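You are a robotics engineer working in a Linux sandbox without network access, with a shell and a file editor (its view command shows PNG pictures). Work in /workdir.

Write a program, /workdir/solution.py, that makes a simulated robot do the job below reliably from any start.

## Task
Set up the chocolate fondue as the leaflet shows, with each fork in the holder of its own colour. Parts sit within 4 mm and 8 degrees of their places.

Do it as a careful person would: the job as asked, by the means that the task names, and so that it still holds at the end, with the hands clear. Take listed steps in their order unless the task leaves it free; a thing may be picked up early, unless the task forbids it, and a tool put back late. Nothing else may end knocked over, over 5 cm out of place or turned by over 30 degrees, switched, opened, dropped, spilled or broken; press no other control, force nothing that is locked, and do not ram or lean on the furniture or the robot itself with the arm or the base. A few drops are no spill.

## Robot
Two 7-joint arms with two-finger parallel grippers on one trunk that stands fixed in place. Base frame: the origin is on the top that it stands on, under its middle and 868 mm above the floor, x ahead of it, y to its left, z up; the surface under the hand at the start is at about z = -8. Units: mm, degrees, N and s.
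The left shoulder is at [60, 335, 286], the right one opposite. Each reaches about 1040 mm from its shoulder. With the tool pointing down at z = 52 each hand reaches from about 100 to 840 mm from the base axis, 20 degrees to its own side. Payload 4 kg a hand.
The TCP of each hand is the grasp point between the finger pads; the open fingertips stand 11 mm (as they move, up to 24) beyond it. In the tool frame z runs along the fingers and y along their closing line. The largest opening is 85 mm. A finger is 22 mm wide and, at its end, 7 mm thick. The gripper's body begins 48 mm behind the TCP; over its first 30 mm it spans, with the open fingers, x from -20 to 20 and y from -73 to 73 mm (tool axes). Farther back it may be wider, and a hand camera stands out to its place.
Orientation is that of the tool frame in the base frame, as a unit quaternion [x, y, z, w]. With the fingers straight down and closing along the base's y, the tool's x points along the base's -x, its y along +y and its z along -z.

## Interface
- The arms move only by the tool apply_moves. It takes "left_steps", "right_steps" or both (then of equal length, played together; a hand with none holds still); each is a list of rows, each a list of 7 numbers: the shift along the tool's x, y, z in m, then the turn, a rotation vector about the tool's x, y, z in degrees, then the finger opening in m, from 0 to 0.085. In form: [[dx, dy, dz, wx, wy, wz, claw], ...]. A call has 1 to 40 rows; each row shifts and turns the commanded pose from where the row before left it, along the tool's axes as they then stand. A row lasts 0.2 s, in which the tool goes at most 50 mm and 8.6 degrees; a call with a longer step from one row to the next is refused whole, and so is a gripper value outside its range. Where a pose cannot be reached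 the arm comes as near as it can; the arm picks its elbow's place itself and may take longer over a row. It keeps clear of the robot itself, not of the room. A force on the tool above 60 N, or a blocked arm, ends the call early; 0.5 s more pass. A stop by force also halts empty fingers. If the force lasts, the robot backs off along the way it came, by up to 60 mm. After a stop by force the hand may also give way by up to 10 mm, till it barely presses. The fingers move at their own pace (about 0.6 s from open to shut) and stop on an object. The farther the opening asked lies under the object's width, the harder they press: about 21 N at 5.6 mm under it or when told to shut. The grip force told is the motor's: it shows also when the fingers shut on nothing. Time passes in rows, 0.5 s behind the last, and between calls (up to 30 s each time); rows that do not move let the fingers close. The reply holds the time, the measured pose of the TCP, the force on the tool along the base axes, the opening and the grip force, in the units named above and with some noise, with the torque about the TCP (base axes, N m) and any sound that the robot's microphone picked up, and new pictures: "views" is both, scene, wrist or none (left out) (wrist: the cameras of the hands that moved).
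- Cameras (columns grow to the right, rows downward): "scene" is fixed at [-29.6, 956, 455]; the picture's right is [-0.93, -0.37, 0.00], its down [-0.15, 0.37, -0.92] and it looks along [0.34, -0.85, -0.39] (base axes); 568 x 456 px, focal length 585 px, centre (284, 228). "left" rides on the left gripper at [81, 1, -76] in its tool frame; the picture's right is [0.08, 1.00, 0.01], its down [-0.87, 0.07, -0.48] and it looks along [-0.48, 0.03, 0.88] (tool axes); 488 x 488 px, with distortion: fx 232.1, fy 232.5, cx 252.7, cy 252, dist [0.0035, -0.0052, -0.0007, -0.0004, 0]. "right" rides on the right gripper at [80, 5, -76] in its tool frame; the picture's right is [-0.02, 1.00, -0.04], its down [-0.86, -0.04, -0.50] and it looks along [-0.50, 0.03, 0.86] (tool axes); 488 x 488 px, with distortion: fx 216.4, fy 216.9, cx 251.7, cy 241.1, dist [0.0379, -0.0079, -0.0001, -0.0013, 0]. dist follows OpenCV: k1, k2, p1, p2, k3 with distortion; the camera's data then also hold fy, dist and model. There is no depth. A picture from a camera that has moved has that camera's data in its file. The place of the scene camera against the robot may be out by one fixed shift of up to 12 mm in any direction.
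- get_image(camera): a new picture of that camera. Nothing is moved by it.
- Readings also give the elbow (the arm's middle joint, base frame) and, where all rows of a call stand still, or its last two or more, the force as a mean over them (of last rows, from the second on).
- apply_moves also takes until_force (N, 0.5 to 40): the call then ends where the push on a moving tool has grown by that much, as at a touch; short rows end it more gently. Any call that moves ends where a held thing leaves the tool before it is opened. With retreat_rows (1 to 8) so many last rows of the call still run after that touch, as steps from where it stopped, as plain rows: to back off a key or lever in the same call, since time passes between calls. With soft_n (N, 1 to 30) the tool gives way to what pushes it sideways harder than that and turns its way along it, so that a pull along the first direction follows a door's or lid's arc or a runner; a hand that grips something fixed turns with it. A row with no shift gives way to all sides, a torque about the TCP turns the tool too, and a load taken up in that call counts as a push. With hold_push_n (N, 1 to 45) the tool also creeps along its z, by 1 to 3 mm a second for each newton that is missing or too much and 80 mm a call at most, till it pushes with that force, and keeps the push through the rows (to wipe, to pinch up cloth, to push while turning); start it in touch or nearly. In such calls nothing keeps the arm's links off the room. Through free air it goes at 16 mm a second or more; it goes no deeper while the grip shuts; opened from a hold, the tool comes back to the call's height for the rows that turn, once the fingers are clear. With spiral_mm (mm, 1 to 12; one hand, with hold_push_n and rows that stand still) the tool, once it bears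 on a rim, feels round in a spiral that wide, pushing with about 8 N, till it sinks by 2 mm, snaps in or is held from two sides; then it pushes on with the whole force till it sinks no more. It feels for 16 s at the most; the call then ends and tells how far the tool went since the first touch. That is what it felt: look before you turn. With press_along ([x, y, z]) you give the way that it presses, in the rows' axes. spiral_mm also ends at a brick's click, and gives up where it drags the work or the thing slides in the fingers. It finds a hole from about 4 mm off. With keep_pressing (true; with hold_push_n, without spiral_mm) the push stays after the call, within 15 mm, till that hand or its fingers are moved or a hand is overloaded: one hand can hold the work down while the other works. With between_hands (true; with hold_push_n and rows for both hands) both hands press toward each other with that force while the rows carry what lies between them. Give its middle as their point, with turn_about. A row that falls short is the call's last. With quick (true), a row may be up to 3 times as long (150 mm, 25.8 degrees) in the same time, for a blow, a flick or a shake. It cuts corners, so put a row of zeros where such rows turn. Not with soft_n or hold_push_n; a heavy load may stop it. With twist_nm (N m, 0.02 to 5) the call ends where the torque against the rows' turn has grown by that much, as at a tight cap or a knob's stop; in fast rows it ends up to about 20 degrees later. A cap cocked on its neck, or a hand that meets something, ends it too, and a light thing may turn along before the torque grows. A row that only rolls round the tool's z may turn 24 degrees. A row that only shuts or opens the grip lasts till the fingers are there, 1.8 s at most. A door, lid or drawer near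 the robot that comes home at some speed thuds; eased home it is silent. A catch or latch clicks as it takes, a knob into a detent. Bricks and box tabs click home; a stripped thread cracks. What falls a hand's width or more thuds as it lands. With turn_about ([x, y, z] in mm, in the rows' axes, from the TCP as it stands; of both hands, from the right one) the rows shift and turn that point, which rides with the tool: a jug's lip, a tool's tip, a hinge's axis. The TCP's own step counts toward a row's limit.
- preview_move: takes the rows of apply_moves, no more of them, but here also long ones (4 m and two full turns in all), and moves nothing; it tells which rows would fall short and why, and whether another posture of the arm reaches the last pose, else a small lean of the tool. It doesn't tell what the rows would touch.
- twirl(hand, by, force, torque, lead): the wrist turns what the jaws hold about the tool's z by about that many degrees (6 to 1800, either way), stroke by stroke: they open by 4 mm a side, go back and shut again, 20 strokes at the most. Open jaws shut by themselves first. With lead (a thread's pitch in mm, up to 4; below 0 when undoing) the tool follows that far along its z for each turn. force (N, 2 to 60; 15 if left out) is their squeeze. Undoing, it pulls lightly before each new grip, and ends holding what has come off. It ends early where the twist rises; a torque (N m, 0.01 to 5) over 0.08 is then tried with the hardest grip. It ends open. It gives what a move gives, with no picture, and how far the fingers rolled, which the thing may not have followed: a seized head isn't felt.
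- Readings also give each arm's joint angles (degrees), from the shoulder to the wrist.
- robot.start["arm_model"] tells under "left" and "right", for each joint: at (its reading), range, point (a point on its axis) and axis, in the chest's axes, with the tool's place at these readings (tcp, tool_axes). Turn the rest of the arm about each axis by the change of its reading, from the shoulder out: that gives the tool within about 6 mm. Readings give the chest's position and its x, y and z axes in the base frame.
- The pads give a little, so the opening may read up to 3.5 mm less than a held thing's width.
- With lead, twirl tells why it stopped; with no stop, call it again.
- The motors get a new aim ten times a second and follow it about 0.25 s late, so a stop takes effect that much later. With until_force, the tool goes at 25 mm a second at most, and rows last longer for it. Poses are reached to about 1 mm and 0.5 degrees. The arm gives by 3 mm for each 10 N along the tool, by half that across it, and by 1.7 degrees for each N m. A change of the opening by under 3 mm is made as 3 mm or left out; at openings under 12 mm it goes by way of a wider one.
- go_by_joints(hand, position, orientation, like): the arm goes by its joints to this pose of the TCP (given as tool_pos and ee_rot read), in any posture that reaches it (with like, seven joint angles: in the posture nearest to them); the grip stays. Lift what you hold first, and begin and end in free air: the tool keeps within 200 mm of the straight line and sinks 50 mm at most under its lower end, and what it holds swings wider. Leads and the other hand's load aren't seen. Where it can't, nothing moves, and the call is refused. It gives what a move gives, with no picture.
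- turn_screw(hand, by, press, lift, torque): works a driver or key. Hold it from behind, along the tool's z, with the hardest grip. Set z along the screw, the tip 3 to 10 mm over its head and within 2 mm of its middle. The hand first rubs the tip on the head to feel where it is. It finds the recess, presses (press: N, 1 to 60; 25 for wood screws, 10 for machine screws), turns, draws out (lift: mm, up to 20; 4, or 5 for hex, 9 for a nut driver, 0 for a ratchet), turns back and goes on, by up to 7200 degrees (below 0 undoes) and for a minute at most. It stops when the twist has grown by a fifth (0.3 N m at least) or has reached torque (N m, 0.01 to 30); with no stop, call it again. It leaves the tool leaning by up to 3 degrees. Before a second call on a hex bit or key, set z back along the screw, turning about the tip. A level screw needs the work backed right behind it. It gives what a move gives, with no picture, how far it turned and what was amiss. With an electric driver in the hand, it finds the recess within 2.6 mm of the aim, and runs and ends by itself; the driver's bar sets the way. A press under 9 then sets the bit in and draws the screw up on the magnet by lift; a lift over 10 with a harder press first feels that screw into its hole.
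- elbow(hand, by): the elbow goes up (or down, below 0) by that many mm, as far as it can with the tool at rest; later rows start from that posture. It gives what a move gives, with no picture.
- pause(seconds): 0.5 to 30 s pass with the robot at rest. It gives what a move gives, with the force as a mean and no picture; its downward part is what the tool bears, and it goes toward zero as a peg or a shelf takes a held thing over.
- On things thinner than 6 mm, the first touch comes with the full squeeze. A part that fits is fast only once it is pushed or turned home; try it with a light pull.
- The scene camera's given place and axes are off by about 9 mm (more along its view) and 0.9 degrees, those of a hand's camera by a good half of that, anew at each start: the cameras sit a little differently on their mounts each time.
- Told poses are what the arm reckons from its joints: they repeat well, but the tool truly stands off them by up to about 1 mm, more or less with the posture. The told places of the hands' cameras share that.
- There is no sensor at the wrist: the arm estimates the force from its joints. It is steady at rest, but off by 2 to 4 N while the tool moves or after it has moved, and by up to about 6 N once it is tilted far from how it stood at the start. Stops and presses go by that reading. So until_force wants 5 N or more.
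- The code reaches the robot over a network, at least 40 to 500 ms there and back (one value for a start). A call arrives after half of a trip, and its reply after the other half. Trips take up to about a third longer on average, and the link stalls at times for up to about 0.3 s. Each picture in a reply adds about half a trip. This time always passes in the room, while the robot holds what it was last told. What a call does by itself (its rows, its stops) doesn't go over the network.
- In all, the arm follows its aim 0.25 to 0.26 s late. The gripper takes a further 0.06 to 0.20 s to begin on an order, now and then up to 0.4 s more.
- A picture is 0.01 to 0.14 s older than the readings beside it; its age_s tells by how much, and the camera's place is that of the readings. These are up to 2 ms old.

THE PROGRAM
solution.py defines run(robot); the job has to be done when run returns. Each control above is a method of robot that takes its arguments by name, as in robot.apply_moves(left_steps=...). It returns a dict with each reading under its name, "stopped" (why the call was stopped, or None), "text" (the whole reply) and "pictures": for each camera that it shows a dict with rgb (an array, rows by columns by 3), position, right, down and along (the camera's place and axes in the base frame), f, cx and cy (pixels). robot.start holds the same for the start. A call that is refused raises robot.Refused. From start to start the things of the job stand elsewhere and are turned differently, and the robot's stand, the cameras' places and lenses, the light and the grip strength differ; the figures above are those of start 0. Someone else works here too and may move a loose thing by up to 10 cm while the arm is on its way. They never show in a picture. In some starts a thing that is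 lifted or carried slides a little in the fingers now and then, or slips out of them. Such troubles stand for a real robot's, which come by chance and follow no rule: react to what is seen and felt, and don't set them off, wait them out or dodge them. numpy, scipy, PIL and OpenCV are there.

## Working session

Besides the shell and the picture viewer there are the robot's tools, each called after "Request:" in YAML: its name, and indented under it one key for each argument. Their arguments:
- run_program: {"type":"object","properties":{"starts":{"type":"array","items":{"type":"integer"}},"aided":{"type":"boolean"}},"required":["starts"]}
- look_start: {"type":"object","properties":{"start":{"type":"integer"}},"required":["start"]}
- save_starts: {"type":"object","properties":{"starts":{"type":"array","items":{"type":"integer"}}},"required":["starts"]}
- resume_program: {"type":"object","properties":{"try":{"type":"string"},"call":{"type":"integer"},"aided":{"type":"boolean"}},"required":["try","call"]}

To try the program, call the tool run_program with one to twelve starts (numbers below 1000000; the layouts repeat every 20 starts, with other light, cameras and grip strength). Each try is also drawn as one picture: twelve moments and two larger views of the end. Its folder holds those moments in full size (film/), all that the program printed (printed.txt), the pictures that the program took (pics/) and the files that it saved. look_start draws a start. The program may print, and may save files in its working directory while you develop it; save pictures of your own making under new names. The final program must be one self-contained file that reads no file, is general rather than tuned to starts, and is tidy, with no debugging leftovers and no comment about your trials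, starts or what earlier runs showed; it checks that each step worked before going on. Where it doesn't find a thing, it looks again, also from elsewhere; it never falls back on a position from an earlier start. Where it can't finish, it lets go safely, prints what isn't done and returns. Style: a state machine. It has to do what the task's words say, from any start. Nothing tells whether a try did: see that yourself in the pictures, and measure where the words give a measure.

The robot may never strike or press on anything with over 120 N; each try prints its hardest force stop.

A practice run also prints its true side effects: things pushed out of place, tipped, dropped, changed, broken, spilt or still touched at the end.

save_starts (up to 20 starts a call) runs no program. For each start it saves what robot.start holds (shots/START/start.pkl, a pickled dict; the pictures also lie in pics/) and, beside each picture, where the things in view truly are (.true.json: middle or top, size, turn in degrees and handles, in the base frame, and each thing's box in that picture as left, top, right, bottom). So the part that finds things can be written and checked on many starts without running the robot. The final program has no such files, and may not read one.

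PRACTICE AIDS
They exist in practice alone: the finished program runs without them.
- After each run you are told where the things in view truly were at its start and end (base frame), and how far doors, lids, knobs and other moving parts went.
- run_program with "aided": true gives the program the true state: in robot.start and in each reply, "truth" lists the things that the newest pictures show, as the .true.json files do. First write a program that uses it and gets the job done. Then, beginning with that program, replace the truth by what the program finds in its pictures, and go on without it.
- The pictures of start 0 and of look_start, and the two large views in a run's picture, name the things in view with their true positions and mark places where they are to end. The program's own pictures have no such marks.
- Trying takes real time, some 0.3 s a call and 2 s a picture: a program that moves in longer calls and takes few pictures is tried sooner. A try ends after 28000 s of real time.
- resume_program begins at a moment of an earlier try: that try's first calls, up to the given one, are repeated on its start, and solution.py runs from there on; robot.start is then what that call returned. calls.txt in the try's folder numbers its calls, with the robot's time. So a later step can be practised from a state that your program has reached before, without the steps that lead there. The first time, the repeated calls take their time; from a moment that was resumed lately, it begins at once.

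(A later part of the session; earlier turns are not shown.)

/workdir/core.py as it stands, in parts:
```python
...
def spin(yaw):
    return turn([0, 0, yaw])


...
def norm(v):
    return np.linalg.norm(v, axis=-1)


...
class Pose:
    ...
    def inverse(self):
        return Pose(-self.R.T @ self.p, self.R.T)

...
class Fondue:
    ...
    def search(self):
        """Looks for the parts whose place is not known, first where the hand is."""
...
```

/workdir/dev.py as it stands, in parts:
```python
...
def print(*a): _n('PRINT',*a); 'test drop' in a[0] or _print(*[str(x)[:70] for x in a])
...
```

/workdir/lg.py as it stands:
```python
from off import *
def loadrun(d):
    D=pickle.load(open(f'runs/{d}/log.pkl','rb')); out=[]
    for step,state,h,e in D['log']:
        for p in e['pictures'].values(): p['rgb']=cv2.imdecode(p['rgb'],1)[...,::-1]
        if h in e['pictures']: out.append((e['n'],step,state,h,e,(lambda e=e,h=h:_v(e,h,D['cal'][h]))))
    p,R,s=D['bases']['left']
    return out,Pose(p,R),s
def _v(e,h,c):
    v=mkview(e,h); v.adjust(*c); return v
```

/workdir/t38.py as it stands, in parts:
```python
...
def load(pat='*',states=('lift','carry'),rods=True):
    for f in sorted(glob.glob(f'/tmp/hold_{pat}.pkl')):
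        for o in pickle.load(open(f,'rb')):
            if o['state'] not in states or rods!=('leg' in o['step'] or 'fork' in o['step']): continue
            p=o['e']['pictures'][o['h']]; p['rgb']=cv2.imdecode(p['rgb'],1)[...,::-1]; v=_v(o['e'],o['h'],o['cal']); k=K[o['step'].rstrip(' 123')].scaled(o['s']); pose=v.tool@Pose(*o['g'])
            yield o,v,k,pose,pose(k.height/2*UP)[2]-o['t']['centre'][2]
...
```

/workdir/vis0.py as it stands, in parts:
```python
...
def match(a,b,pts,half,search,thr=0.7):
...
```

Request:
run_program:
  starts: [133,134,135,136,137,138,139,140,141,142]

```text
start 133: the program ran to its end; ended at 973 s after 403 calls; force stops 0; side effects: none; picture: runs/027_start133/film.png
truly, at the start (base frame, mm): burner cup middle [225.0, 338.0, 20.0], turned -21.0 degrees; fuel paste tub middle [228.0, 511.0, 19.0], turned 77.0 degrees; flame ring middle [211.0, 266.0, 17.0], turned -143.0 degrees; iron leg middle [305.0, 226.0, 56.0], turned -113.0 degrees; iron leg middle [363.0, 227.0, 56.0], turned 130.0 degrees; iron leg middle [423.0, 238.0, 56.0], turned -18.0 degrees; pot ring middle [338.0, 382.0, 23.0], turned 78.0 degrees; chocolate pot middle [399.0, -252.0, 40.0], turned 113.0 degrees; green dipping fork middle [256.0, -117.0, 82.0], turned -88.0 degrees; red dipping fork middle [258.0, -175.0, 82.0], turned -88.0 degrees; blue dipping fork middle [260.0, -232.0, 82.0], turned -88.0 degrees; yellow dipping fork middle [263.0, -304.0, 82.0], turned 40.0 degrees; citrus press lever middle [656.0, 639.0, 320.0], turned to -0.0 degrees (shut 0.0, open 65.0); nutcracker lever middle [660.0, 389.0, 200.0], turned to -0.0 degrees (shut 0.0, open 62.0); granite base middle [301.0, 76.0, 36.0], turned -88.0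 degrees; leaflet middle [584.0, 71.0, 129.0], turned -94.0 degrees
truly, at the end (base frame, mm): burner cup middle [302.0, 76.0, 38.0], turned -34.0 degrees; fuel paste tub middle [301.0, 76.0, 45.0], turned 50.0 degrees; flame ring middle [302.0, 77.0, 59.0], turned -131.0 degrees; iron leg middle [361.0, 79.0, 73.0], turned -96.0 degrees; iron leg middle [270.0, 127.0, 73.0], turned 178.0 degrees; iron leg middle [274.0, 24.0, 73.0], turned -167.0 degrees; pot ring middle [298.0, 84.0, 113.0], turned 32.0 degrees; chocolate pot middle [301.0, 51.0, 136.0], turned -91.0 degrees; green dipping fork middle [267.0, -29.0, 99.0], turned -55.0 degrees; red dipping fork middle [338.0, 183.0, 99.0], turned 33.0 degrees; blue dipping fork middle [343.0, -32.0, 99.0], turned -132.0 degrees; yellow dipping fork middle [263.0, 183.0, 99.0], turned 43.0 degrees; juice glass middle [249.0, 685.0, 38.0], turned 92.0 degrees
truly, parts that move: citrus press lever turns from 0 (shut) to 65 (open) degrees: -0 at the start, -0 to -0 on the way, -0 at the end; nutcracker lever turns from 0 (shut) to 62 (open) degrees: -0 at the start, -0 to -0 on the way, -0 at the end; oat flaker crank turns from 0 (shut) to 360 (open) degrees: 0 at the start, 0 to 0 on the way, 0 at the end
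The fondue is set up.

start 134: the program ran to its end; ended at 1130 s after 429 calls; force stops 0; side effects: none; picture: runs/027_start134/film.png
truly, at the start (base frame, mm): burner cup middle [218.0, 156.0, 21.0], turned -12.0 degrees; fuel paste tub middle [231.0, 282.0, 25.0], turned -116.0 degrees; flame ring middle [334.0, 323.0, 18.0], turned -133.0 degrees; iron leg middle [282.0, 107.0, 56.0], turned 105.0 degrees; iron leg middle [314.0, 116.0, 56.0], turned 10.0 degrees; iron leg middle [387.0, 76.0, 56.0], turned -135.0 degrees; pot ring middle [355.0, 218.0, 24.0], turned -95.0 degrees; chocolate pot middle [359.0, -371.0, 41.0], turned -142.0 degrees; green dipping fork middle [190.0, -239.0, 81.0], turned -86.0 degrees; red dipping fork middle [195.0, -292.0, 81.0], turned -95.0 degrees; blue dipping fork middle [190.0, -347.0, 81.0], turned -95.0 degrees; yellow dipping fork middle [186.0, -403.0, 81.0], turned -94.0 degrees; nutcracker lever middle [655.0, 215.0, 199.0], turned to -0.0 degrees (shut 0.0, open 62.0); leaflet middle [524.0, -96.0, 131.0], turned -94.0 degrees; nutcracker middle [625.0, 218.0, 34.0], turned -95.0 degrees; granite base middle [265.0, -55.0, 36.0], turned -95.0 degrees
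truly, at the end (base frame, mm): iron leg middle [323.0, -59.0, 72.0], turned 71.0 degrees; iron leg middle [240.0, -3.0, 72.0], turned 7.0 degrees; iron leg middle [232.0, -102.0, 72.0], turned 11.0 degrees; pot ring middle [260.0, -61.0, 111.0], turned 145.0 degrees; chocolate pot middle [261.0, -79.0, 133.0], turned -95.0 degrees; green dipping fork middle [217.0, -154.0, 98.0], turned 2.0 degrees; red dipping fork middle [312.0, 43.0, 98.0], turned -127.0 degrees; blue dipping fork middle [293.0, -158.0, 98.0], turned -131.0 degrees; yellow dipping fork middle [235.0, 56.0, 98.0], turned 128.0 degrees; oat flaker crank middle [638.0, -575.0, 95.0], turned to 0.0 degrees (shut 0.0, open 360.0)
truly, parts that move: nutcracker lever turns from 0 (shut) to 62 (open) degrees: -0 at the start, -0 to -0 on the way, -0 at the end; oat flaker crank turns from 0 (shut) to 360 (open) degrees: 0 at the start, 0 to 0 on the way, 0 at the end
The fondue is set up.

start 135: the program ran to its end; ended at 1167 s after 454 calls; force stops 0; side effects: none; picture: runs/027_start135/film.png
truly, at the start (base frame, mm): burner cup middle [203.0, 257.0, 17.0], turned -64.0 degrees; fuel paste tub middle [206.0, 338.0, 20.0], turned -8.0 degrees; flame ring middle [201.0, 467.0, 13.0], turned -36.0 degrees; iron leg middle [281.0, 227.0, 51.0], turned 41.0 degrees; iron leg middle [313.0, 244.0, 51.0], turned 143.0 degrees; iron leg middle [405.0, 239.0, 51.0], turned -124.0 degrees; pot ring middle [324.0, 385.0, 19.0], turned 83.0 degrees; chocolate pot middle [424.0, -264.0, 36.0], turned 79.0 degrees; green dipping fork middle [256.0, -109.0, 77.0], turned -85.0 degrees; red dipping fork middle [261.0, -165.0, 77.0], turned -85.0 degrees; blue dipping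 fork middle [266.0, -221.0, 77.0], turned -85.0 degrees; yellow dipping fork middle [271.0, -276.0, 77.0], turned -85.0 degrees; nutcracker lever middle [628.0, 414.0, 191.0], turned to -0.0 degrees (shut 0.0, open 62.0); citrus press lever middle [616.0, 664.0, 335.0], turned to -0.0 degrees (shut 0.0, open 65.0); nutcracker middle [598.0, 411.0, 29.0], turned -85.0 degrees; orange half middle [326.0, 603.0, 24.0], turned 95.0 degrees
truly, at the end (base frame, mm): burner cup middle [290.0, 83.0, 33.0], turned -133.0 degrees; flame ring middle [290.0, 82.0, 54.0], turned 5.0 degrees; iron leg middle [348.0, 87.0, 68.0], turned 16.0 degrees; iron leg middle [256.0, 129.0, 68.0], turned 163.0 degrees; iron leg middle [266.0, 29.0, 68.0], turned 91.0 degrees; pot ring middle [285.0, 88.0, 107.0], turned 35.0 degrees; chocolate pot middle [293.0, 57.0, 129.0], turned -86.0 degrees; green dipping fork middle [261.0, -23.0, 94.0], turned -50.0 degrees; red dipping fork middle [319.0, 191.0, 94.0], turned -145.0 degrees; blue dipping fork middle [337.0, -16.0, 94.0], turned 90.0 degrees; yellow dipping fork middle [246.0, 182.0, 94.0], turned 86.0 degrees; juice glass middle [202.0, 686.0, 37.0], turned 95.0 degrees; raclette pan middle [100.0, 879.0, 4.0], turned 5.0 degrees; raclette pan middle [198.0, 888.0, 4.0], turned 5.0 degrees; orange half middle [318.0, 686.0, 24.0], turned 95.0 degrees
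truly, parts that move: nutcracker lever turns from 0 (shut) to 62 (open) degrees: -0 at the start, -0 to -0 on the way, -0 at the end; citrus press lever turns from 0 (shut) to 65 (open) degrees: -0 at the start, -0 to -0 on the way, -0 at the end; linen drawer slides from 0 (shut) to 361 (open) mm: 0 at the start, 0 to 0 on the way, 0 at the end; fondue fork drawer slides from 0 (shut) to 361 (open) mm: 0 at the start, 0 to 0 on the way, 0 at the end; oat flaker crank turns from 0 (shut) to 360 (open) degrees: 0 at the start, 0 to 0 on the way, 0 at the end; nut mill crank turns from 0 (shut) to 360 (open) degrees: 0 at the start, 0 to 0 on the way, 0 at the end
The fondue is set up.

start 136: the program ran to its end; ended at 1024 s after 402 calls; force stops 0; side effects: none; picture: runs/027_start136/film.png
truly, at the start (base frame, mm): burner cup middle [267.0, 338.0, 19.0], turned -81.0 degrees; fuel paste tub middle [258.0, 454.0, 23.0], turned -176.0 degrees; flame ring middle [323.0, 432.0, 16.0], turned -33.0 degrees; iron leg middle [289.0, 209.0, 55.0], turned 61.0 degrees; iron leg middle [353.0, 198.0, 55.0], turned 106.0 degrees; iron leg middle [417.0, 229.0, 55.0], turned -142.0 degrees; pot ring middle [382.0, 332.0, 22.0], turned -41.0 degrees; chocolate pot middle [452.0, -314.0, 40.0], turned 12.0 degrees; green dipping fork middle [255.0, -153.0, 82.0], turned -90.0 degrees; red dipping fork middle [255.0, -211.0, 82.0], turned -90.0 degrees; blue dipping fork middle [255.0, -269.0, 82.0], turned -90.0 degrees; yellow dipping fork middle [254.0, -327.0, 82.0], turned -90.0 degrees; granite base middle [309.0, 41.0, 35.0], turned -90.0 degrees; leaflet middle [581.0, 41.0, 128.0], turned -89.0 degrees; fondue board middle [329.0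, 41.0, 20.0], turned -90.0 degrees; citrus press lever middle [690.0, 589.0, 331.0], turned to -0.0 degrees (shut 0.0, open 65.0)
truly, at the end (base frame, mm): burner cup middle [310.0, 41.0, 37.0], turned 17.0 degrees; fuel paste tub middle [310.0, 41.0, 45.0], turned 94.0 degrees; flame ring middle [309.0, 41.0, 59.0], turned -137.0 degrees; iron leg middle [369.0, 41.0, 73.0], turned 91.0 degrees; iron leg middle [279.0, 93.0, 73.0], turned 120.0 degrees; iron leg middle [279.0, -11.0, 73.0], turned 128.0 degrees; pot ring middle [304.0, 49.0, 114.0], turned 29.0 degrees; chocolate pot middle [309.0, 16.0, 136.0], turned -90.0 degrees; red dipping fork middle [346.0, 148.0, 100.0], turned -57.0 degrees; blue dipping fork middle [350.0, -65.0, 100.0], turned -123.0 degrees; yellow dipping fork middle [269.0, 148.0, 100.0], turned 87.0 degrees; juice glass middle [281.0, 651.0, 38.0], turned 90.0 degrees
truly, parts that move: citrus press lever turns from 0 (shut) to 65 (open) degrees: -0 at the start, -0 to -0 on the way, -0 at the end; nutcracker lever turns from 0 (shut) to 62 (open) degrees: -0 at the start, -0 to -0 on the way, -0 at the end; oat flaker crank turns from 0 (shut) to 360 (open) degrees: 0 at the start, 0 to 0 on the way, 0 at the end
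The fondue is set up.

start 137: the program ran to its end; ended at 1079 s after 430 calls; force stops 0; side effects: none; picture: runs/027_start137/film.png
truly, at the start (base frame, mm): burner cup middle [230.0, 455.0, 19.0], turned 154.0 degrees; fuel paste tub middle [238.0, 341.0, 23.0], turned -165.0 degrees; flame ring middle [315.0, 479.0, 16.0], turned 152.0 degrees; iron leg middle [274.0, 254.0, 55.0], turned 135.0 degrees; iron leg middle [371.0, 248.0, 55.0], turned 101.0 degrees; iron leg middle [407.0, 233.0, 55.0], turned 70.0 degrees; pot ring middle [370.0, 373.0, 22.0], turned -91.0 degrees; chocolate pot middle [407.0, -232.0, 40.0], turned -58.0 degrees; green dipping fork middle [235.0, -106.0, 82.0], turned -91.0 degrees; red dipping fork middle [234.0, -164.0, 82.0], turned -91.0 degrees; blue dipping fork middle [240.0, -232.0, 82.0], turned 1.0 degrees; yellow dipping fork middle [231.0, -280.0, 82.0], turned -91.0 degrees; citrus press lever middle [683.0, 627.0, 338.0], turned to -0.0 degrees (shut 0.0, open 65.0); orange half middle [387.0, 603.0, 26.0], turned 89.0 degrees; orange half middle [389.0, 683.0, 26.0], turned 89.0 degrees; breakfast board middle [389.0, 672.0, 2.0], turned 89.0 degrees
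truly, at the end (base frame, mm): burner cup middle [292.0, 87.0, 37.0], turned 64.0 degrees; fuel paste tub middle [293.0, 87.0, 44.0], turned -61.0 degrees; flame ring middle [293.0, 86.0, 58.0], turned 41.0 degrees; iron leg middle [261.0, 34.0, 72.0], turned 134.0 degrees; iron leg middle [263.0, 138.0, 72.0], turned 40.0 degrees; iron leg middle [352.0, 84.0, 72.0], turned 99.0 degrees; pot ring middle [288.0, 94.0, 113.0], turned 29.0 degrees; chocolate pot middle [292.0, 60.0, 136.0], turned -90.0 degrees; green dipping fork middle [252.0, -25.0, 99.0], turned -71.0 degrees; red dipping fork middle [336.0, 194.0, 99.0], turned -124.0 degrees; blue dipping fork middle [332.0, -24.0, 99.0], turned 44.0 degrees; yellow dipping fork middle [254.0, 192.0, 99.0], turned 147.0 degrees
truly, parts that move: citrus press lever turns from 0 (shut) to 65 (open) degrees: -0 at the start, -0 to -0 on the way, -0 at the end; oat flaker crank turns from 0 (shut) to 360 (open) degrees: 0 at the start, 0 to 0 on the way, 0 at the end; nutcracker lever turns from 0 (shut) to 62 (open) degrees: -0 at the start, -0 to -0 on the way, -0 at the end
The fondue is set up.

start 138: the program ran to its end; ended at 886 s after 379 calls; force stops 0; side effects: none; picture: runs/027_start138/film.png
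truly, at the start (base frame, mm): burner cup middle [247.0, 353.0, 20.0], turned 79.0 degrees; fuel paste tub middle [213.0, 265.0, 24.0], turned -165.0 degrees; flame ring middle [209.0, 183.0, 16.0], turned 65.0 degrees; iron leg middle [279.0, 136.0, 55.0], turned 70.0 degrees; iron leg middle [325.0, 156.0, 55.0], turned 33.0 degrees; iron leg middle [392.0, 160.0, 55.0], turned 13.0 degrees; pot ring middle [345.0, 256.0, 23.0], turned -90.0 degrees; chocolate pot middle [207.0, -487.0, 35.0], turned -173.0 degrees; green dipping fork middle [225.0, -225.0, 82.0], turned -90.0 degrees; red dipping fork middle [225.0, -282.0, 82.0], turned -90.0 degrees; blue dipping fork middle [226.0, -340.0, 82.0], turned -90.0 degrees; yellow dipping fork middle [226.0, -398.0, 82.0], turned -90.0 degrees; leaflet middle [538.0, -50.0, 128.0], turned -89.0 degrees; nutcracker lever middle [644.0, 271.0, 205.0], turned to -0.0 degrees (shut 0.0, open 62.0); citrus press lever middle [652.0, 521.0, 342.0], turned to -0.0 degrees (shut 0.0, open 65.0); granite base middle [276.0, -32.0, 35.0], turned -90.0 degrees
truly, at the end (base frame, mm): iron leg middle [246.0, 20.0, 73.0], turned 86.0 degrees; iron leg middle [247.0, -84.0, 73.0], turned 65.0 degrees; iron leg middle [335.0, -32.0, 73.0], turned 60.0 degrees; pot ring middle [271.0, -25.0, 113.0], turned 31.0 degrees; chocolate pot middle [276.0, -59.0, 136.0], turned -88.0 degrees; green dipping fork middle [239.0, -143.0, 99.0], turned 16.0 degrees; red dipping fork middle [310.0, 75.0, 99.0], turned -73.0 degrees; blue dipping fork middle [314.0, -142.0, 99.0], turned -103.0 degrees; yellow dipping fork middle [234.0, 73.0, 99.0], turned 106.0 degrees; raclette pan middle [154.0, 778.0, 7.0], turned 0.0 degrees
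truly, parts that move: nutcracker lever turns from 0 (shut) to 62 (open) degrees: -0 at the start, -0 to -0 on the way, -0 at the end; citrus press lever turns from 0 (shut) to 65 (open) degrees: -0 at the start, -0 to -0 on the way, -0 at the end; oat flaker crank turns from 0 (shut) to 360 (open) degrees: 0 at the start, 0 to 0 on the way, 0 at the end
The pot ring may have moved.
The fondue is set up.

start 139: the program ran to its end; ended at 1128 s after 427 calls; force stops 0; side effects: none; picture: runs/027_start139/film.png
truly, at the start (base frame, mm): burner cup middle [187.0, 449.0, 19.0], turned 27.0 degrees; fuel paste tub middle [186.0, 225.0, 23.0], turned -123.0 degrees; flame ring middle [282.0, 468.0, 15.0], turned 31.0 degrees; iron leg middle [244.0, 223.0, 56.0], turned -163.0 degrees; iron leg middle [291.0, 220.0, 56.0], turned -171.0 degrees; iron leg middle [390.0, 223.0, 56.0], turned 24.0 degrees; pot ring middle [299.0, 350.0, 22.0], turned 83.0 degrees; chocolate pot middle [368.0, -216.0, 40.0], turned 129.0 degrees; green dipping fork middle [245.0, -151.0, 83.0], turned -84.0 degrees; red dipping fork middle [252.0, -210.0, 83.0], turned -84.0 degrees; blue dipping fork middle [259.0, -269.0, 83.0], turned -84.0 degrees; yellow dipping fork middle [265.0, -328.0, 83.0], turned -84.0 degrees; citrus press lever middle [589.0, 641.0, 323.0], turned to -0.0 degrees (shut 0.0, open 65.0); citrus press middle [550.0, 636.0, 90.0], turned -84.0 degrees; orange half middle [303.0, 575.0, 26.0], turned 96.0 degrees; nutcracker lever middle [608.0, 392.0, 190.0], turned to -0.0 degrees (shut 0.0, open 62.0)
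truly, at the end (base frame, mm): burner cup middle [276.0, 52.0, 37.0], turned 64.0 degrees; fuel paste tub middle [277.0, 52.0, 45.0], turned -162.0 degrees; flame ring middle [276.0, 52.0, 59.0], turned -83.0 degrees; iron leg middle [338.0, 58.0, 73.0], turned 158.0 degrees; iron leg middle [240.0, 101.0, 73.0], turned -163.0 degrees; iron leg middle [252.0, -5.0, 73.0], turned -59.0 degrees; pot ring middle [274.0, 44.0, 115.0], turned 157.0 degrees; chocolate pot middle [280.0, 24.0, 138.0], turned -83.0 degrees; red dipping fork middle [301.0, 169.0, 101.0], turned -47.0 degrees; yellow dipping fork middle [226.0, 161.0, 101.0], turned 102.0 degrees; juice glass middle [178.0, 654.0, 40.0], turned 96.0 degrees; orange half middle [284.0, 740.0, 26.0], turned 96.0 degrees; raclette pan middle [169.0, 856.0, 5.0], turned 6.0 degrees; raclette pan middle [266.0, 867.0, 5.0], turned 6.0 degrees; orange half middle [293.0, 657.0, 26.0], turned 96.0 degrees
truly, parts that move: citrus press lever turns from 0 (shut) to 65 (open) degrees: -0 at the start, -0 to -0 on the way, -0 at the end; nutcracker lever turns from 0 (shut) to 62 (open) degrees: -0 at the start, -0 to -0 on the way, -0 at the end; oat flaker crank turns from 0 (shut) to 360 (open) degrees: 0 at the start, 0 to 0 on the way, 0 at the end
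The fondue is set up.

start 140: the program ran to its end; ended at 1043 s after 439 calls; force stops 0; side effects: none; picture: runs/027_start140/film.png
truly, at the start (base frame, mm): burner cup middle [225.0, 268.0, 16.0], turned 160.0 degrees; fuel paste tub middle [269.0, 489.0, 20.0], turned 49.0 degrees; flame ring middle [203.0, 465.0, 13.0], turned -59.0 degrees; iron leg middle [261.0, 240.0, 53.0], turned -100.0 degrees; iron leg middle [313.0, 238.0, 53.0], turned -110.0 degrees; iron leg middle [378.0, 233.0, 53.0], turned -121.0 degrees; pot ring middle [318.0, 389.0, 19.0], turned 20.0 degrees; chocolate pot middle [452.0, -234.0, 37.0], turned 86.0 degrees; green dipping fork middle [241.0, -126.0, 80.0], turned 170.0 degrees; red dipping fork middle [244.0, -185.0, 80.0], turned -87.0 degrees; blue dipping fork middle [248.0, -244.0, 80.0], turned -87.0 degrees; yellow dipping fork middle [251.0, -303.0, 80.0], turned -87.0 degrees; granite base middle [283.0, 75.0, 32.0], turned -87.0 degrees; nutcracker lever middle [639.0, 396.0, 211.0], turned to -0.0 degrees (shut 0.0, open 62.0); leaflet middle [586.0, 79.0, 124.0], turned -89.0 degrees; fondue board middle [303.0, 76.0, 17.0], turned -87.0 degrees
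truly, at the end (base frame, mm): burner cup middle [284.0, 75.0, 34.0], turned 148.0 degrees; fuel paste tub middle [283.0, 75.0, 42.0], turned 97.0 degrees; flame ring middle [284.0, 75.0, 56.0], turned -177.0 degrees; iron leg middle [345.0, 79.0, 71.0], turned -126.0 degrees; iron leg middle [250.0, 126.0, 71.0], turned -91.0 degrees; iron leg middle [256.0, 19.0, 71.0], turned -118.0 degrees; pot ring middle [279.0, 66.0, 112.0], turned 153.0 degrees; chocolate pot middle [284.0, 48.0, 136.0], turned -88.0 degrees; green dipping fork middle [250.0, -35.0, 98.0], turned -157.0 degrees; red dipping fork middle [319.0, 185.0, 98.0], turned 52.0 degrees; blue dipping fork middle [332.0, -32.0, 98.0], turned -127.0 degrees; yellow dipping fork middle [240.0, 184.0, 98.0], turned 131.0 degrees; juice glass middle [217.0, 682.0, 33.0], turned 93.0 degrees; orange half middle [328.0, 757.0, 22.0], turned 93.0 degrees
truly, parts that move: nutcracker lever turns from 0 (shut) to 62 (open) degrees: -0 at the start, -0 to -0 on the way, -0 at the end; citrus press lever turns from 0 (shut) to 65 (open) degrees: -0 at the start, -0 to -0 on the way, -0 at the end; oat flaker crank turns from 0 (shut) to 360 (open) degrees: 0 at the start, 0 to 0 on the way, 0 at the end
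The fondue is set up.

start 141: the program ran to its end; ended at 1104 s after 471 calls; force stops 0; side effects: none; picture: runs/027_start141/film.png
truly, at the start (base frame, mm): burner cup middle [207.0, 242.0, 15.0], turned 83.0 degrees; fuel paste tub middle [203.0, 497.0, 13.0], turned 36.0 degrees; flame ring middle [191.0, 373.0, 11.0], turned 109.0 degrees; iron leg middle [261.0, 229.0, 51.0], turned -85.0 degrees; iron leg middle [314.0, 234.0, 51.0], turned -143.0 degrees; iron leg middle [366.0, 220.0, 51.0], turned -175.0 degrees; pot ring middle [312.0, 370.0, 18.0], turned 128.0 degrees; chocolate pot middle [345.0, -201.0, 35.0], turned -21.0 degrees; green dipping fork middle [237.0, -138.0, 77.0], turned -85.0 degrees; red dipping fork middle [242.0, -196.0, 77.0], turned 99.0 degrees; blue dipping fork middle [248.0, -254.0, 77.0], turned -85.0 degrees; yellow dipping fork middle [253.0, -312.0, 77.0], turned -85.0 degrees; citrus press lever middle [595.0, 642.0, 317.0], turned to -0.0 degrees (shut 0.0, open 65.0); nutcracker lever middle [612.0, 393.0, 195.0], turned to -0.0 degrees (shut 0.0, open 62.0); citrus press middle [556.0, 639.0, 86.0], turned -85.0 degrees; orange half middle [308.0, 584.0, 20.0], turned 95.0 degrees
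truly, at the end (base frame, mm): burner cup middle [273.0, 60.0, 32.0], turned 103.0 degrees; fuel paste tub middle [273.0, 61.0, 40.0], turned 165.0 degrees; flame ring middle [273.0, 60.0, 54.0], turned 95.0 degrees; iron leg middle [237.0, 110.0, 68.0], turned -79.0 degrees; iron leg middle [247.0, 6.0, 68.0], turned 56.0 degrees; pot ring middle [282.0, 61.0, 109.0], turned -85.0 degrees; chocolate pot middle [275.0, 33.0, 131.0], turned -85.0 degrees; green dipping fork middle [244.0, -54.0, 95.0], turned -21.0 degrees; red dipping fork middle [304.0, 170.0, 95.0], turned 138.0 degrees; blue dipping fork middle [321.0, -47.0, 95.0], turned -122.0 degrees; yellow dipping fork middle [224.0, 161.0, 95.0], turned 130.0 degrees
truly, parts that move: citrus press lever turns from 0 (shut) to 65 (open) degrees: -0 at the start, -0 to -0 on the way, -0 at the end; nutcracker lever turns from 0 (shut) to 62 (open) degrees: -0 at the start, -0 to -0 on the way, -0 at the end; oat flaker crank turns from 0 (shut) to 360 (open) degrees: 0 at the start, 0 to 0 on the way, 0 at the end
fuel tub: neither hand could get hold of it
The fondue is set up.

start 142: the program ran to its end; ended at 1014 s after 420 calls; force stops 0; side effects: none; picture: runs/027_start142/film.png
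truly, at the start (base frame, mm): burner cup middle [217.0, 314.0, 15.0], turned -118.0 degrees; fuel paste tub middle [254.0, 547.0, 19.0], turned 75.0 degrees; flame ring middle [225.0, 437.0, 12.0], turned -139.0 degrees; iron leg middle [268.0, 307.0, 51.0], turned 104.0 degrees; iron leg middle [339.0, 324.0, 51.0], turned -35.0 degrees; iron leg middle [375.0, 297.0, 51.0], turned 120.0 degrees; pot ring middle [347.0, 422.0, 18.0], turned -86.0 degrees; chocolate pot middle [397.0, -228.0, 36.0], turned 64.0 degrees; green dipping fork middle [256.0, -76.0, 78.0], turned -86.0 degrees; red dipping fork middle [260.0, -135.0, 78.0], turned -86.0 degrees; blue dipping fork middle [264.0, -193.0, 78.0], turned -86.0 degrees; yellow dipping fork middle [269.0, -252.0, 78.0], turned -86.0 degrees; leaflet middle [579.0, 85.0, 123.0], turned -88.0 degrees; nutcracker lever middle [649.0, 450.0, 216.0], turned to -0.0 degrees (shut 0.0, open 62.0); granite base middle [296.0, 124.0, 31.0], turned -86.0 degrees; citrus press lever middle [631.0, 699.0, 315.0], turned to -0.0 degrees (shut 0.0, open 65.0)
truly, at the end (base frame, mm): burner cup middle [296.0, 124.0, 33.0], turned -99.0 degrees; fuel paste tub middle [295.0, 123.0, 41.0], turned -12.0 degrees; flame ring middle [296.0, 124.0, 55.0], turned 139.0 degrees; iron leg middle [261.0, 174.0, 69.0], turned 124.0 degrees; iron leg middle [356.0, 128.0, 69.0], turned -76.0 degrees; iron leg middle [269.0, 69.0, 69.0], turned 34.0 degrees; pot ring middle [291.0, 132.0, 110.0], turned 34.0 degrees; chocolate pot middle [298.0, 98.0, 133.0], turned -87.0 degrees; green dipping fork middle [263.0, 15.0, 96.0], turned -21.0 degrees; red dipping fork middle [325.0, 238.0, 96.0], turned 39.0 degrees; blue dipping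 fork middle [343.0, 20.0, 96.0], turned 175.0 degrees; yellow dipping fork middle [247.0, 228.0, 96.0], turned -81.0 degrees; juice glass middle [222.0, 730.0, 31.0], turned 94.0 degrees; juice glass middle [229.0, 630.0, 31.0], turned 94.0 degrees
truly, parts that move: nutcracker lever turns from 0 (shut) to 62 (open) degrees: -0 at the start, -0 to -0 on the way, -0 at the end; citrus press lever turns from 0 (shut) to 65 (open) degrees: -0 at the start, -0 to -0 on the way, -0 at the end; oat flaker crank turns from 0 (shut) to 360 (open) degrees: 0 at the start, 0 to 0 on the way, 0 at the end
The fondue is set up.
```

View /workdir/runs/027_start141/film.png

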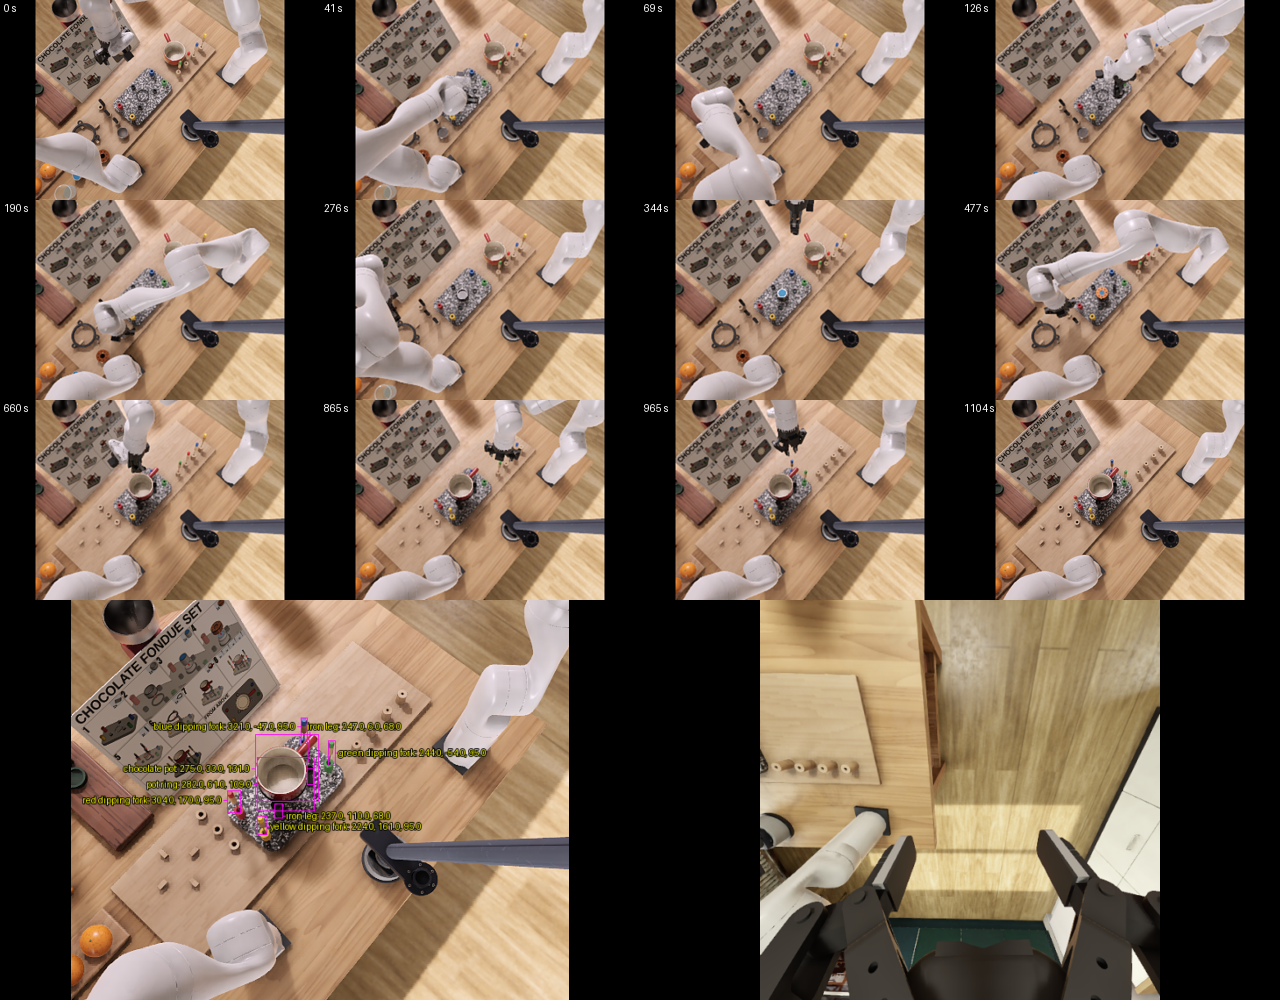

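```bash
cd /workdir && python3 - <<'P'
import pickle,glob,re,collections,numpy as np
T=pickle.load(open('truth.pkl','rb'))
for l in (13,14,15,16,17,18,19,0,1,2):
    t=T[l]
    ts=t if isinstance(t,list) else list(t.values())
    print(l,[ (x['centre'],x.get('size'),x.get('yaw')) for x in ts if isinstance(x,dict) and x['name']=='granite base'][:1])
B=collections.defaultdict(list)
for f in glob.glob('runs/0[12]*/log.txt'):
    l=int(re.search(r'start(\d+)',f)[1])%20
    for x in open(f):
        m=re.match(r'  base \[(.*?)\] lean \S+ yaw (\S+) (\S+)',x)
        if m: B[l].append([*map(float,m[1].split()),float(m[2]),float(m[3])])
for l in sorted(B): a=np.array(B[l]); print(l,len(a),a.mean(0).round(3),a.std(0).round(3))
pickle.dump({l:np.mean(B[l],0) for l in B},open('bases_mean.pkl','wb'))
P
```

```text
13 [([301.0, 76.0, 36.0], [259.0, 163.0, 56.0], -88.0)]
14 [([264.0, -55.0, 36.0], [251.0, 158.0, 54.0], -95.0)]
15 [([290.0, 81.0, 31.0], [252.0, 159.0, 54.0], -85.0)]
16 [([309.0, 41.0, 35.0], [262.0, 165.0, 56.0], -90.0)]
17 [([292.0, 86.0, 35.0], [260.0, 164.0, 56.0], -91.0)]
18 [([276.0, -32.0, 35.0], [259.0, 163.0, 56.0], -90.0)]
19 [([277.0, 52.0, 35.0], [268.0, 168.0, 57.0], -84.0)]
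0 [([283.0, 75.0, 32.0], [267.0, 168.0, 57.0], -87.0)]
1 [([272.0, 60.0, 30.0], [262.0, 165.0, 56.0], -85.0)]
2 [([296.0, 124.0, 31.0], [265.0, 167.0, 57.0], -86.0)]
0 18 [283.183  74.783  21.422 -86.622   1.004] [0.25  0.254 0.268 0.063 0.001]
1 14 [272.036  60.093  19.6   -84.7     0.985] [0.373 0.243 0.136 0.053 0.001]
2 14 [295.779 123.543  20.029 -85.893   0.996] [0.365 0.478 0.333 0.07  0.001]
3 10 [272.09  31.48  21.55 -87.83   0.96] [0.255 0.223 0.18  0.046 0.001]
4 14 [297.007 -52.429  20.371 -85.407   1.007] [0.355 0.343 0.445 0.059 0.001]
5 10 [296.26  -26.36   18.96  -95.74    0.954] [0.291 0.317 0.323 0.049 0.   ]
6 12 [283.908   9.7    24.692 -94.992   0.959] [0.364 0.332 0.256 0.049 0.   ]
7 10 [298.23   93.07   22.39  -90.33    0.984] [0.19  0.19  0.23  0.046 0.001]
8 18 [295.211 -54.428  19.694 -83.111   0.958] [0.391 0.478 0.363 0.087 0.001]
9 12 [301.633 -26.908  25.242 -84.383   1.016] [0.39  0.214 0.429 0.08  0.001]
10 14 [265.843 -27.25   24.65  -84.879   1.002] [0.29  0.376 0.292 0.067 0.001]
11 8 [295.85  -31.725  23.675 -96.05    0.948] [0.245 0.367 0.319 0.1   0.   ]
12 12 [312.217  21.958  23.142 -83.258   0.941] [0.43  0.155 0.166 0.049 0.   ]
13 10 [301.53   76.31   25.12  -87.94    0.974] [0.21  0.321 0.172 0.066 0.001]
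14 8 [264.4   -55.088  26.088 -94.525   0.944] [0.255 0.525 0.619 0.12  0.001]
15 6 [290.033  81.383  21.15  -84.7     0.948] [0.298 0.344 0.126 0.    0.001]
16 12 [309.117  41.117  24.242 -90.233   0.985] [0.121 0.182 0.155 0.047 0.   ]
17 14 [292.1    85.971  24.157 -91.157   0.98 ] [0.353 0.48  0.394 0.062 0.001]
18 8 [275.875 -32.412  24.675 -89.5     0.975] [0.192 0.105 0.083 0.05  0.   ]
19 6 [276.633  52.2    24.1   -83.383   1.006] [0.287 0.516 0.3   0.134 0.001]
```

```bash
cd /workdir && cat > endchk.py <<'P'
import pickle,sys,numpy as np
from core import *
B=pickle.load(open('bases_mean.pkl','rb'))
SG={'g':(1,-1),'b':(1,1),'r':(-1,1),'y':(-1,-1)}
A=[]
for l in open(sys.argv[1]):
    w=l.split(); n=int(w[0]); x,y,z,yaw,s=B[n%20]; b=Pose(np.array([x,y,z]),spin(yaw)); o=[]
    for c,px,py in zip(w[1::3],w[2::3],w[3::3]):
        d=b.inverse()([float(px),float(py),0])[:2]-np.array(SG[c])*(110.2,39.4)*s; o.append(f'{c} {norm(d):.1f} {d.round(1)}'); A.append([norm(d),*(d*SG[c])])
    print(n,' | '.join(o))
A=np.array(A); print(A.mean(0),A.std(0))
P
cat > e027.txt <<'P'
133 g 267 -29 r 338 183 b 343 -32 y 263 183
134 g 217 -154 r 312 43 b 293 -158 y 235 56
135 g 261 -23 r 319 191 b 337 -16 y 246 182
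136 r 346 148 b 350 -65 y 269 148
137 g 252 -25 r 336 194 b 332 -24 y 254 192
138 g 239 -143 r 310 75 b 314 -142 y 234 73
139 r 301 169 y 226 161
140 g 250 -35 r 319 185 b 332 -32 y 240 184
141 g 244 -54 r 304 170 b 321 -47 y 224 161
142 g 263 15 r 325 238 b 343 20 y 247 228
P
python3 endchk.py e027.txt
```

```text
133 g 3.3 [-3.3  0.1] | r 2.8 [2.  1.9] | b 2.6 [ 2.5 -0.8] | y 3.8 [-0.7  3.7]
134 g 2.8 [-1.7 -2.2] | r 3.6 [2.5 2.5] | b 3.8 [-3.7 -0.6] | y 4.4 [-4.4 -0.9]
135 g 3.4 [-3.2 -1.2] | r 2.6 [-2.   1.6] | b 3.2 [-3.1  0.4] | y 2.8 [0.2 2.8]
136 r 2.8 [ 1.6 -2.4] | b 3.6 [-2.6  2.5] | y 2.5 [ 1.9 -1.7]
137 g 3.8 [3.7 0.8] | r 3.2 [-0.9  3.1] | b 3.7 [1.1 3.5] | y 3.2 [ 2.8 -1.6]
138 g 2.9 [2.8 0.6] | r 3.4 [ 0.3 -3.3] | b 2.8 [ 2.5 -1.2] | y 3.0 [ 1.7 -2.5]
139 r 3.1 [-2.4 -2. ] | y 3.6 [-3.1  1.9]
140 g 3.0 [-3. -0.] | r 3.8 [2.7 2.7] | b 3.1 [-1.2  2.9] | y 3.0 [-0.9  2.9]
141 g 2.5 [2.5 0.3] | r 3.8 [2.  3.2] | b 2.7 [2.7 0.1] | y 3.6 [3.6 0.3]
142 g 4.0 [-3.8 -1.2] | r 3.0 [-2.3 -1.9] | b 3.1 [-3.1  0.4] | y 2.8 [ 2.1 -1.9]
[ 3.21976375 -0.47796212  0.34410205] [0.46356724 2.49791172 1.99883872]
```

```bash
cd /workdir && python3 t46.py; cat t15.py | head -40; ls v | head -50
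```

```text
268 [2.55476109 2.85610378 3.09720886 3.39638185 3.63910923 3.97120961]
dir-trueyaw 0: n29 off 3.2±0.6 lean 2.3 foot 0.3 | 15: n47 off 3.1±0.4 lean 2.4 foot 0.0 | 30: n33 off 3.2±0.5 lean 2.5 foot -0.1 | 45: n40 off 3.1±0.3 lean 2.4 foot -0.0 | 60: n54 off 3.1±0.4 lean 2.4 foot 0.1 | 75: n65 off 3.1±0.4 lean 2.3 foot 0.2
dir-tool 0: n11 off 4.0±0.7 lean 3.7 foot -0.8 | 15: n5 off 3.8±0.2 lean 3.3 foot -0.2 | 30: n8 off 3.3±0.4 lean 2.9 foot -0.5 | 45: n10 off 3.4±0.3 lean 2.7 foot -0.1 | 60: n33 off 3.1±0.4 lean 2.4 foot 0.0 | 75: n201 off 3.1±0.3 lean 2.3 foot 0.2
size 0.9: n93 off 3.1±0.4 lean 2.5 foot 0.0 | 0.97: n78 off 3.2±0.4 lean 2.4 foot 0.1 | 0.99: n79 off 3.2±0.5 lean 2.3 foot 0.2 | 1.01: n18 off 3.2±0.3 lean 2.4 foot -0.0
dir -180: n46 off 3.1±0.4 lean 2.6 foot -0.2 | -135: n20 off 3.2±0.5 lean 2.3 foot 0.2 | -90: n40 off 3.3±0.3 lean 2.3 foot 0.3 | -45: n50 off 3.2±0.4 lean 2.0 foot 0.5 | 0: n30 off 3.2±0.6 lean 2.4 foot 0.1 | 45: n13 off 3.2±0.3 lean 2.7 foot -0.2 | 90: n21 off 3.1±0.4 lean 2.6 foot -0.2 | 135: n48 off 3.0±0.4 lean 2.4 foot -0.1
lean 0: n8 off 2.8±0.3 lean 1.2 foot 1.4 | 1.5: n64 off 2.9±0.3 lean 1.7 foot 0.7 | 2: n92 off 3.0±0.3 lean 2.2 foot 0.2 | 2.5: n48 off 3.2±0.3 lean 2.7 foot -0.2 | 3: n39 off 3.5±0.3 lean 3.2 foot -0.6 | 3.5: n13 off 3.6±0.3 lean 3.6 foot -1.0 | 4: n3 off 4.2±0.1 lean 4.4 foot -1.4
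from lg import *
from dims import *
cases=[]
for run in ('011_start8','011_start0','011_start2'):
    L,b,s=loadrun(run)
    S=[mk() for n,step,state,h,e,mk in L if state=='survey' and h=='right']
    for c in COLOURS:
        A=[mk() for n,step,state,h,e,mk in L if state=='approach' and step==c+' fork' and h=='right']
        if not A: continue
        t=tr(int(run[9:]),c+' dip')[0]
        if t['tilt']: continue
        p=Pose(np.array([*t['centre'][:2],b.p[2]-18.2*s])); V=S+A[-2:]
        cases.append([V,p,s]); print(run,c,len(A))
mkf=lambda a,b,rh,zc,rc,zt,h,rt:Kind('',[Tube(0,44,2.6,drawn=False),Tube(44,90,1.8),Tube(90,96,3.7,top_radius=a),Tube(96,zc,a,top_radius=b,marked=(rh,)),Tube(zc,zt,rh,top_radius=rc),Tube(zt,h,rc,top_radius=rt)])
x=refine(mkf,dict(a=6,b=6.1,rh=6.4,zc=131,rc=6.4,zt=148,h=153,rt=4.7),cases[:6],steps=(1,.3),spread=(2,2,.05,.1,.1,1))
ims=[draw(v,mkf(**x).scaled(k),p,out=400) for V,p,k in cases[:4] for v in (V[-1],V[3])]
mont(ims,'v/a.png',4,1)
a.png
b.png
c.png
fork.png
scene0.png
scene12.png
scene16.png
scene4.png
scene8.png
```

View /workdir/v/fork.png

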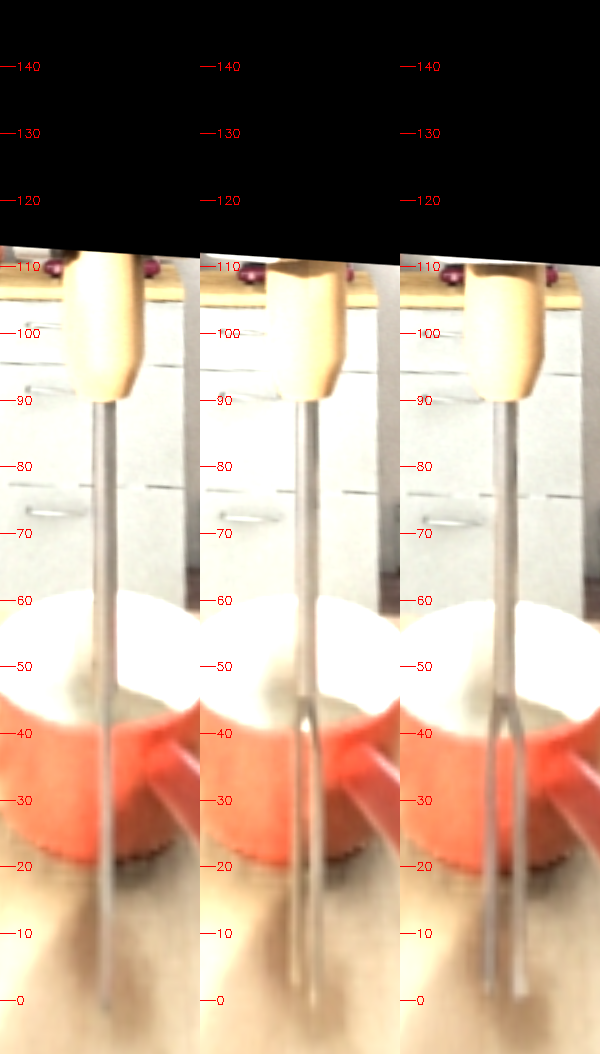

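```bash
cd /workdir && cat lf.sh lg.sh; cat exp2.py | head -50; grep -n "yellow fork" runs/026_start121/log.txt | grep == | head -20
```

```text
#!/bin/bash
# lf.sh RUN FROM TO : condensed log between two patterns
awk "/$2/{on=1} on{print} on&&/$3/{exit}" /workdir/runs/$1/log.txt | sed 's/ j \[[^]]*\]//; s/STOP stopped in row.*/STOP/; s/np.float64//' | grep -v "^  #.*gap [0-9.]* *\(PIC\)\?$\|^==.*\(choose\|recover\|release\|grasp\|lift\)\|^  loose\|base seen (" | cut -c1-170
#!/bin/bash
# lg.sh RUN FROM : very condensed log
./lf.sh $1 "$2" "${3:-XXXX}" | grep -v "confirm .* v6 sup .* d \[" | uniq | cut -c1-150
CALS= {'left': ([-0.4248126854173931, -6.442350524778689, -6.919001285643378, 0.2516703349575485, -0.18957167858824026, -0.028884908216869287], [0.9951688647270203, 1.0042451620101929, 1.0006277561187744]), 'right': ([1.6808503388492588, -3.016248021121712, -5.868676263878731, 0.029119294855280593, -0.10317007367092976, 0.2165178796427019], [0.9989809393882751, 0.9711750149726868, 1.0316730737686157])}
BP= ([295.4812525612815, 123.81281465237728, 19.878071916408725], [[0.0723476437788846, 0.9973794756458764, 0.0], [-0.9973794756458764, 0.0723476437788846, 0.0], [0.0, 0.0, 0.9999999999999998]], 0.9951796481069405)
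import pickle
def run(robot):
    job=Fondue(robot); L,A=job.arms.values(); out=[]; pics=[]
    for h,a in job.arms.items(): a.mounting,a.white=map(np.array,CALS[h])
    b=Pose(np.array(BP[0]),np.array(BP[1])); s=BP[2]
    def go(a,p): a.travel([a.stance_at(p)],still=2)
    def exact(p,mm=0.6,deg=0.2,n=14):
        for k in range(n):
            A.move(p,5)
            if norm(A.tool.p-p.p)<mm*1.4 and norm(rotvec(A.tool.R@p.R.T)[:2])<deg: break
        return k+1
    def tru():
        A.look(); t=[t for t in job.link.reply['truth'] if t['name'].startswith('green dip')][0]; return t
    try:
        go(L,Pose(np.array([400,450,350.]),frame(-110)))
        go(A,Pose(np.array([256,-76,260.]),frame(-86))); A.set_fingers(36)
        A.move(Pose(np.array([256,-76,138.]),frame(-86)),10); exact(Pose(np.array([256,-76,138.]),frame(-86))); A.set_fingers(0)
        ih=A.tool.inverse()@Pose(np.array([A.tool.p[0],-76,1.8]))
        A.move(A.tool.moved(120*UP),10)
        for yaw in (-86,-131,-176):
            go(A,Pose(np.array([380,0,300.]),frame(yaw)))
            if yaw==-86: go(L,camera_at([380,120,280],-270,-62))
            v=L.look(); pics.append((v.colour,v.pose.p,v.pose.R,job.link.reply['pictures']['left'],(A.tool@ih).p,(A.tool@ih).R))
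        go(L,Pose(np.array([400,550,350.]),frame(-200)))
        H=b(HOLDER_SPOTS[2]*s)
        go(A,Pose(H+240*UP,frame(-86))); A.move(Pose(H+182*UP,frame(-86)),10); A.feel_to(Pose(H+130*UP,frame(-86)),2); z=A.tool.p[2]
        out.append(f'z {z-H[2]:.1f} {tru()}')
        A.set_fingers(36); out.append(f'rel {tru()}')
        G=lambda yaw: Pose(np.r_[H[:2],z],frame(yaw))
        for lean0,shift in ((0.6,3),(1.0,2.3),(0.2,3.5),(1.0,3.2)):
            res=[]
            for k,yaw in enumerate((-90,-112,-135,-157,-180,-157,-135,-112)):
                g=G(yaw); A.set_fingers(50); A.move(g,10); exact(g,n=4); A.set_fingers(0)
                d=g.R[:,1]*(1 if k%2 else -1); piv=Pose(H+36*UP)
                g2=(piv@Pose(np.zeros(3),turn(np.cross(UP,d)*lean0))@piv.inverse()@g).moved(d*shift)
                exact(g2,0.6,0.3,n=3); F=A.reading('contact_force')@d; ln=rotvec(A.tool.R@g.R.T)@np.cross(UP,d); A.set_fingers(26); robot.pause(seconds=3); t=tru()
                o=(np.array(t['centre'])-H); res.append(norm(o[:2]))
                out.append(f'  {lean0} {shift} F {F:.1f} lean {ln:.2f} -> {t["tilt"]} along {o@d:.1f} across {o@g.R[:,0]:.1f}')
            out.append(str(np.round(res,1)))
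    finally:
        open('log.txt','w').write('\n'.join(out)); pickle.dump(pics,open('pics.pkl','wb'))
545:== yellow fork approach t=674.4
557:== yellow fork grasp t=688.5
564:== yellow fork lift t=694.3
569:== yellow fork carry t=697.3
575:== yellow fork seat t=709.3
584:== yellow fork centre t=724.4
586:== yellow fork release t=725.7
589:== yellow fork verify t=732.7
595:== yellow fork choose t=735.1
779:== yellow fork approach t=939.1
789:== yellow fork grasp t=953.9
796:== yellow fork lift t=960.2
797:== yellow fork centre t=960.2
799:== yellow fork release t=961.2
802:== yellow fork verify t=968.4
808:== yellow fork choose t=970.7
810:== yellow fork approach t=970.7
820:== yellow fork grasp t=981.5
827:== yellow fork lift t=987.5
828:== yellow fork centre t=987.5
```

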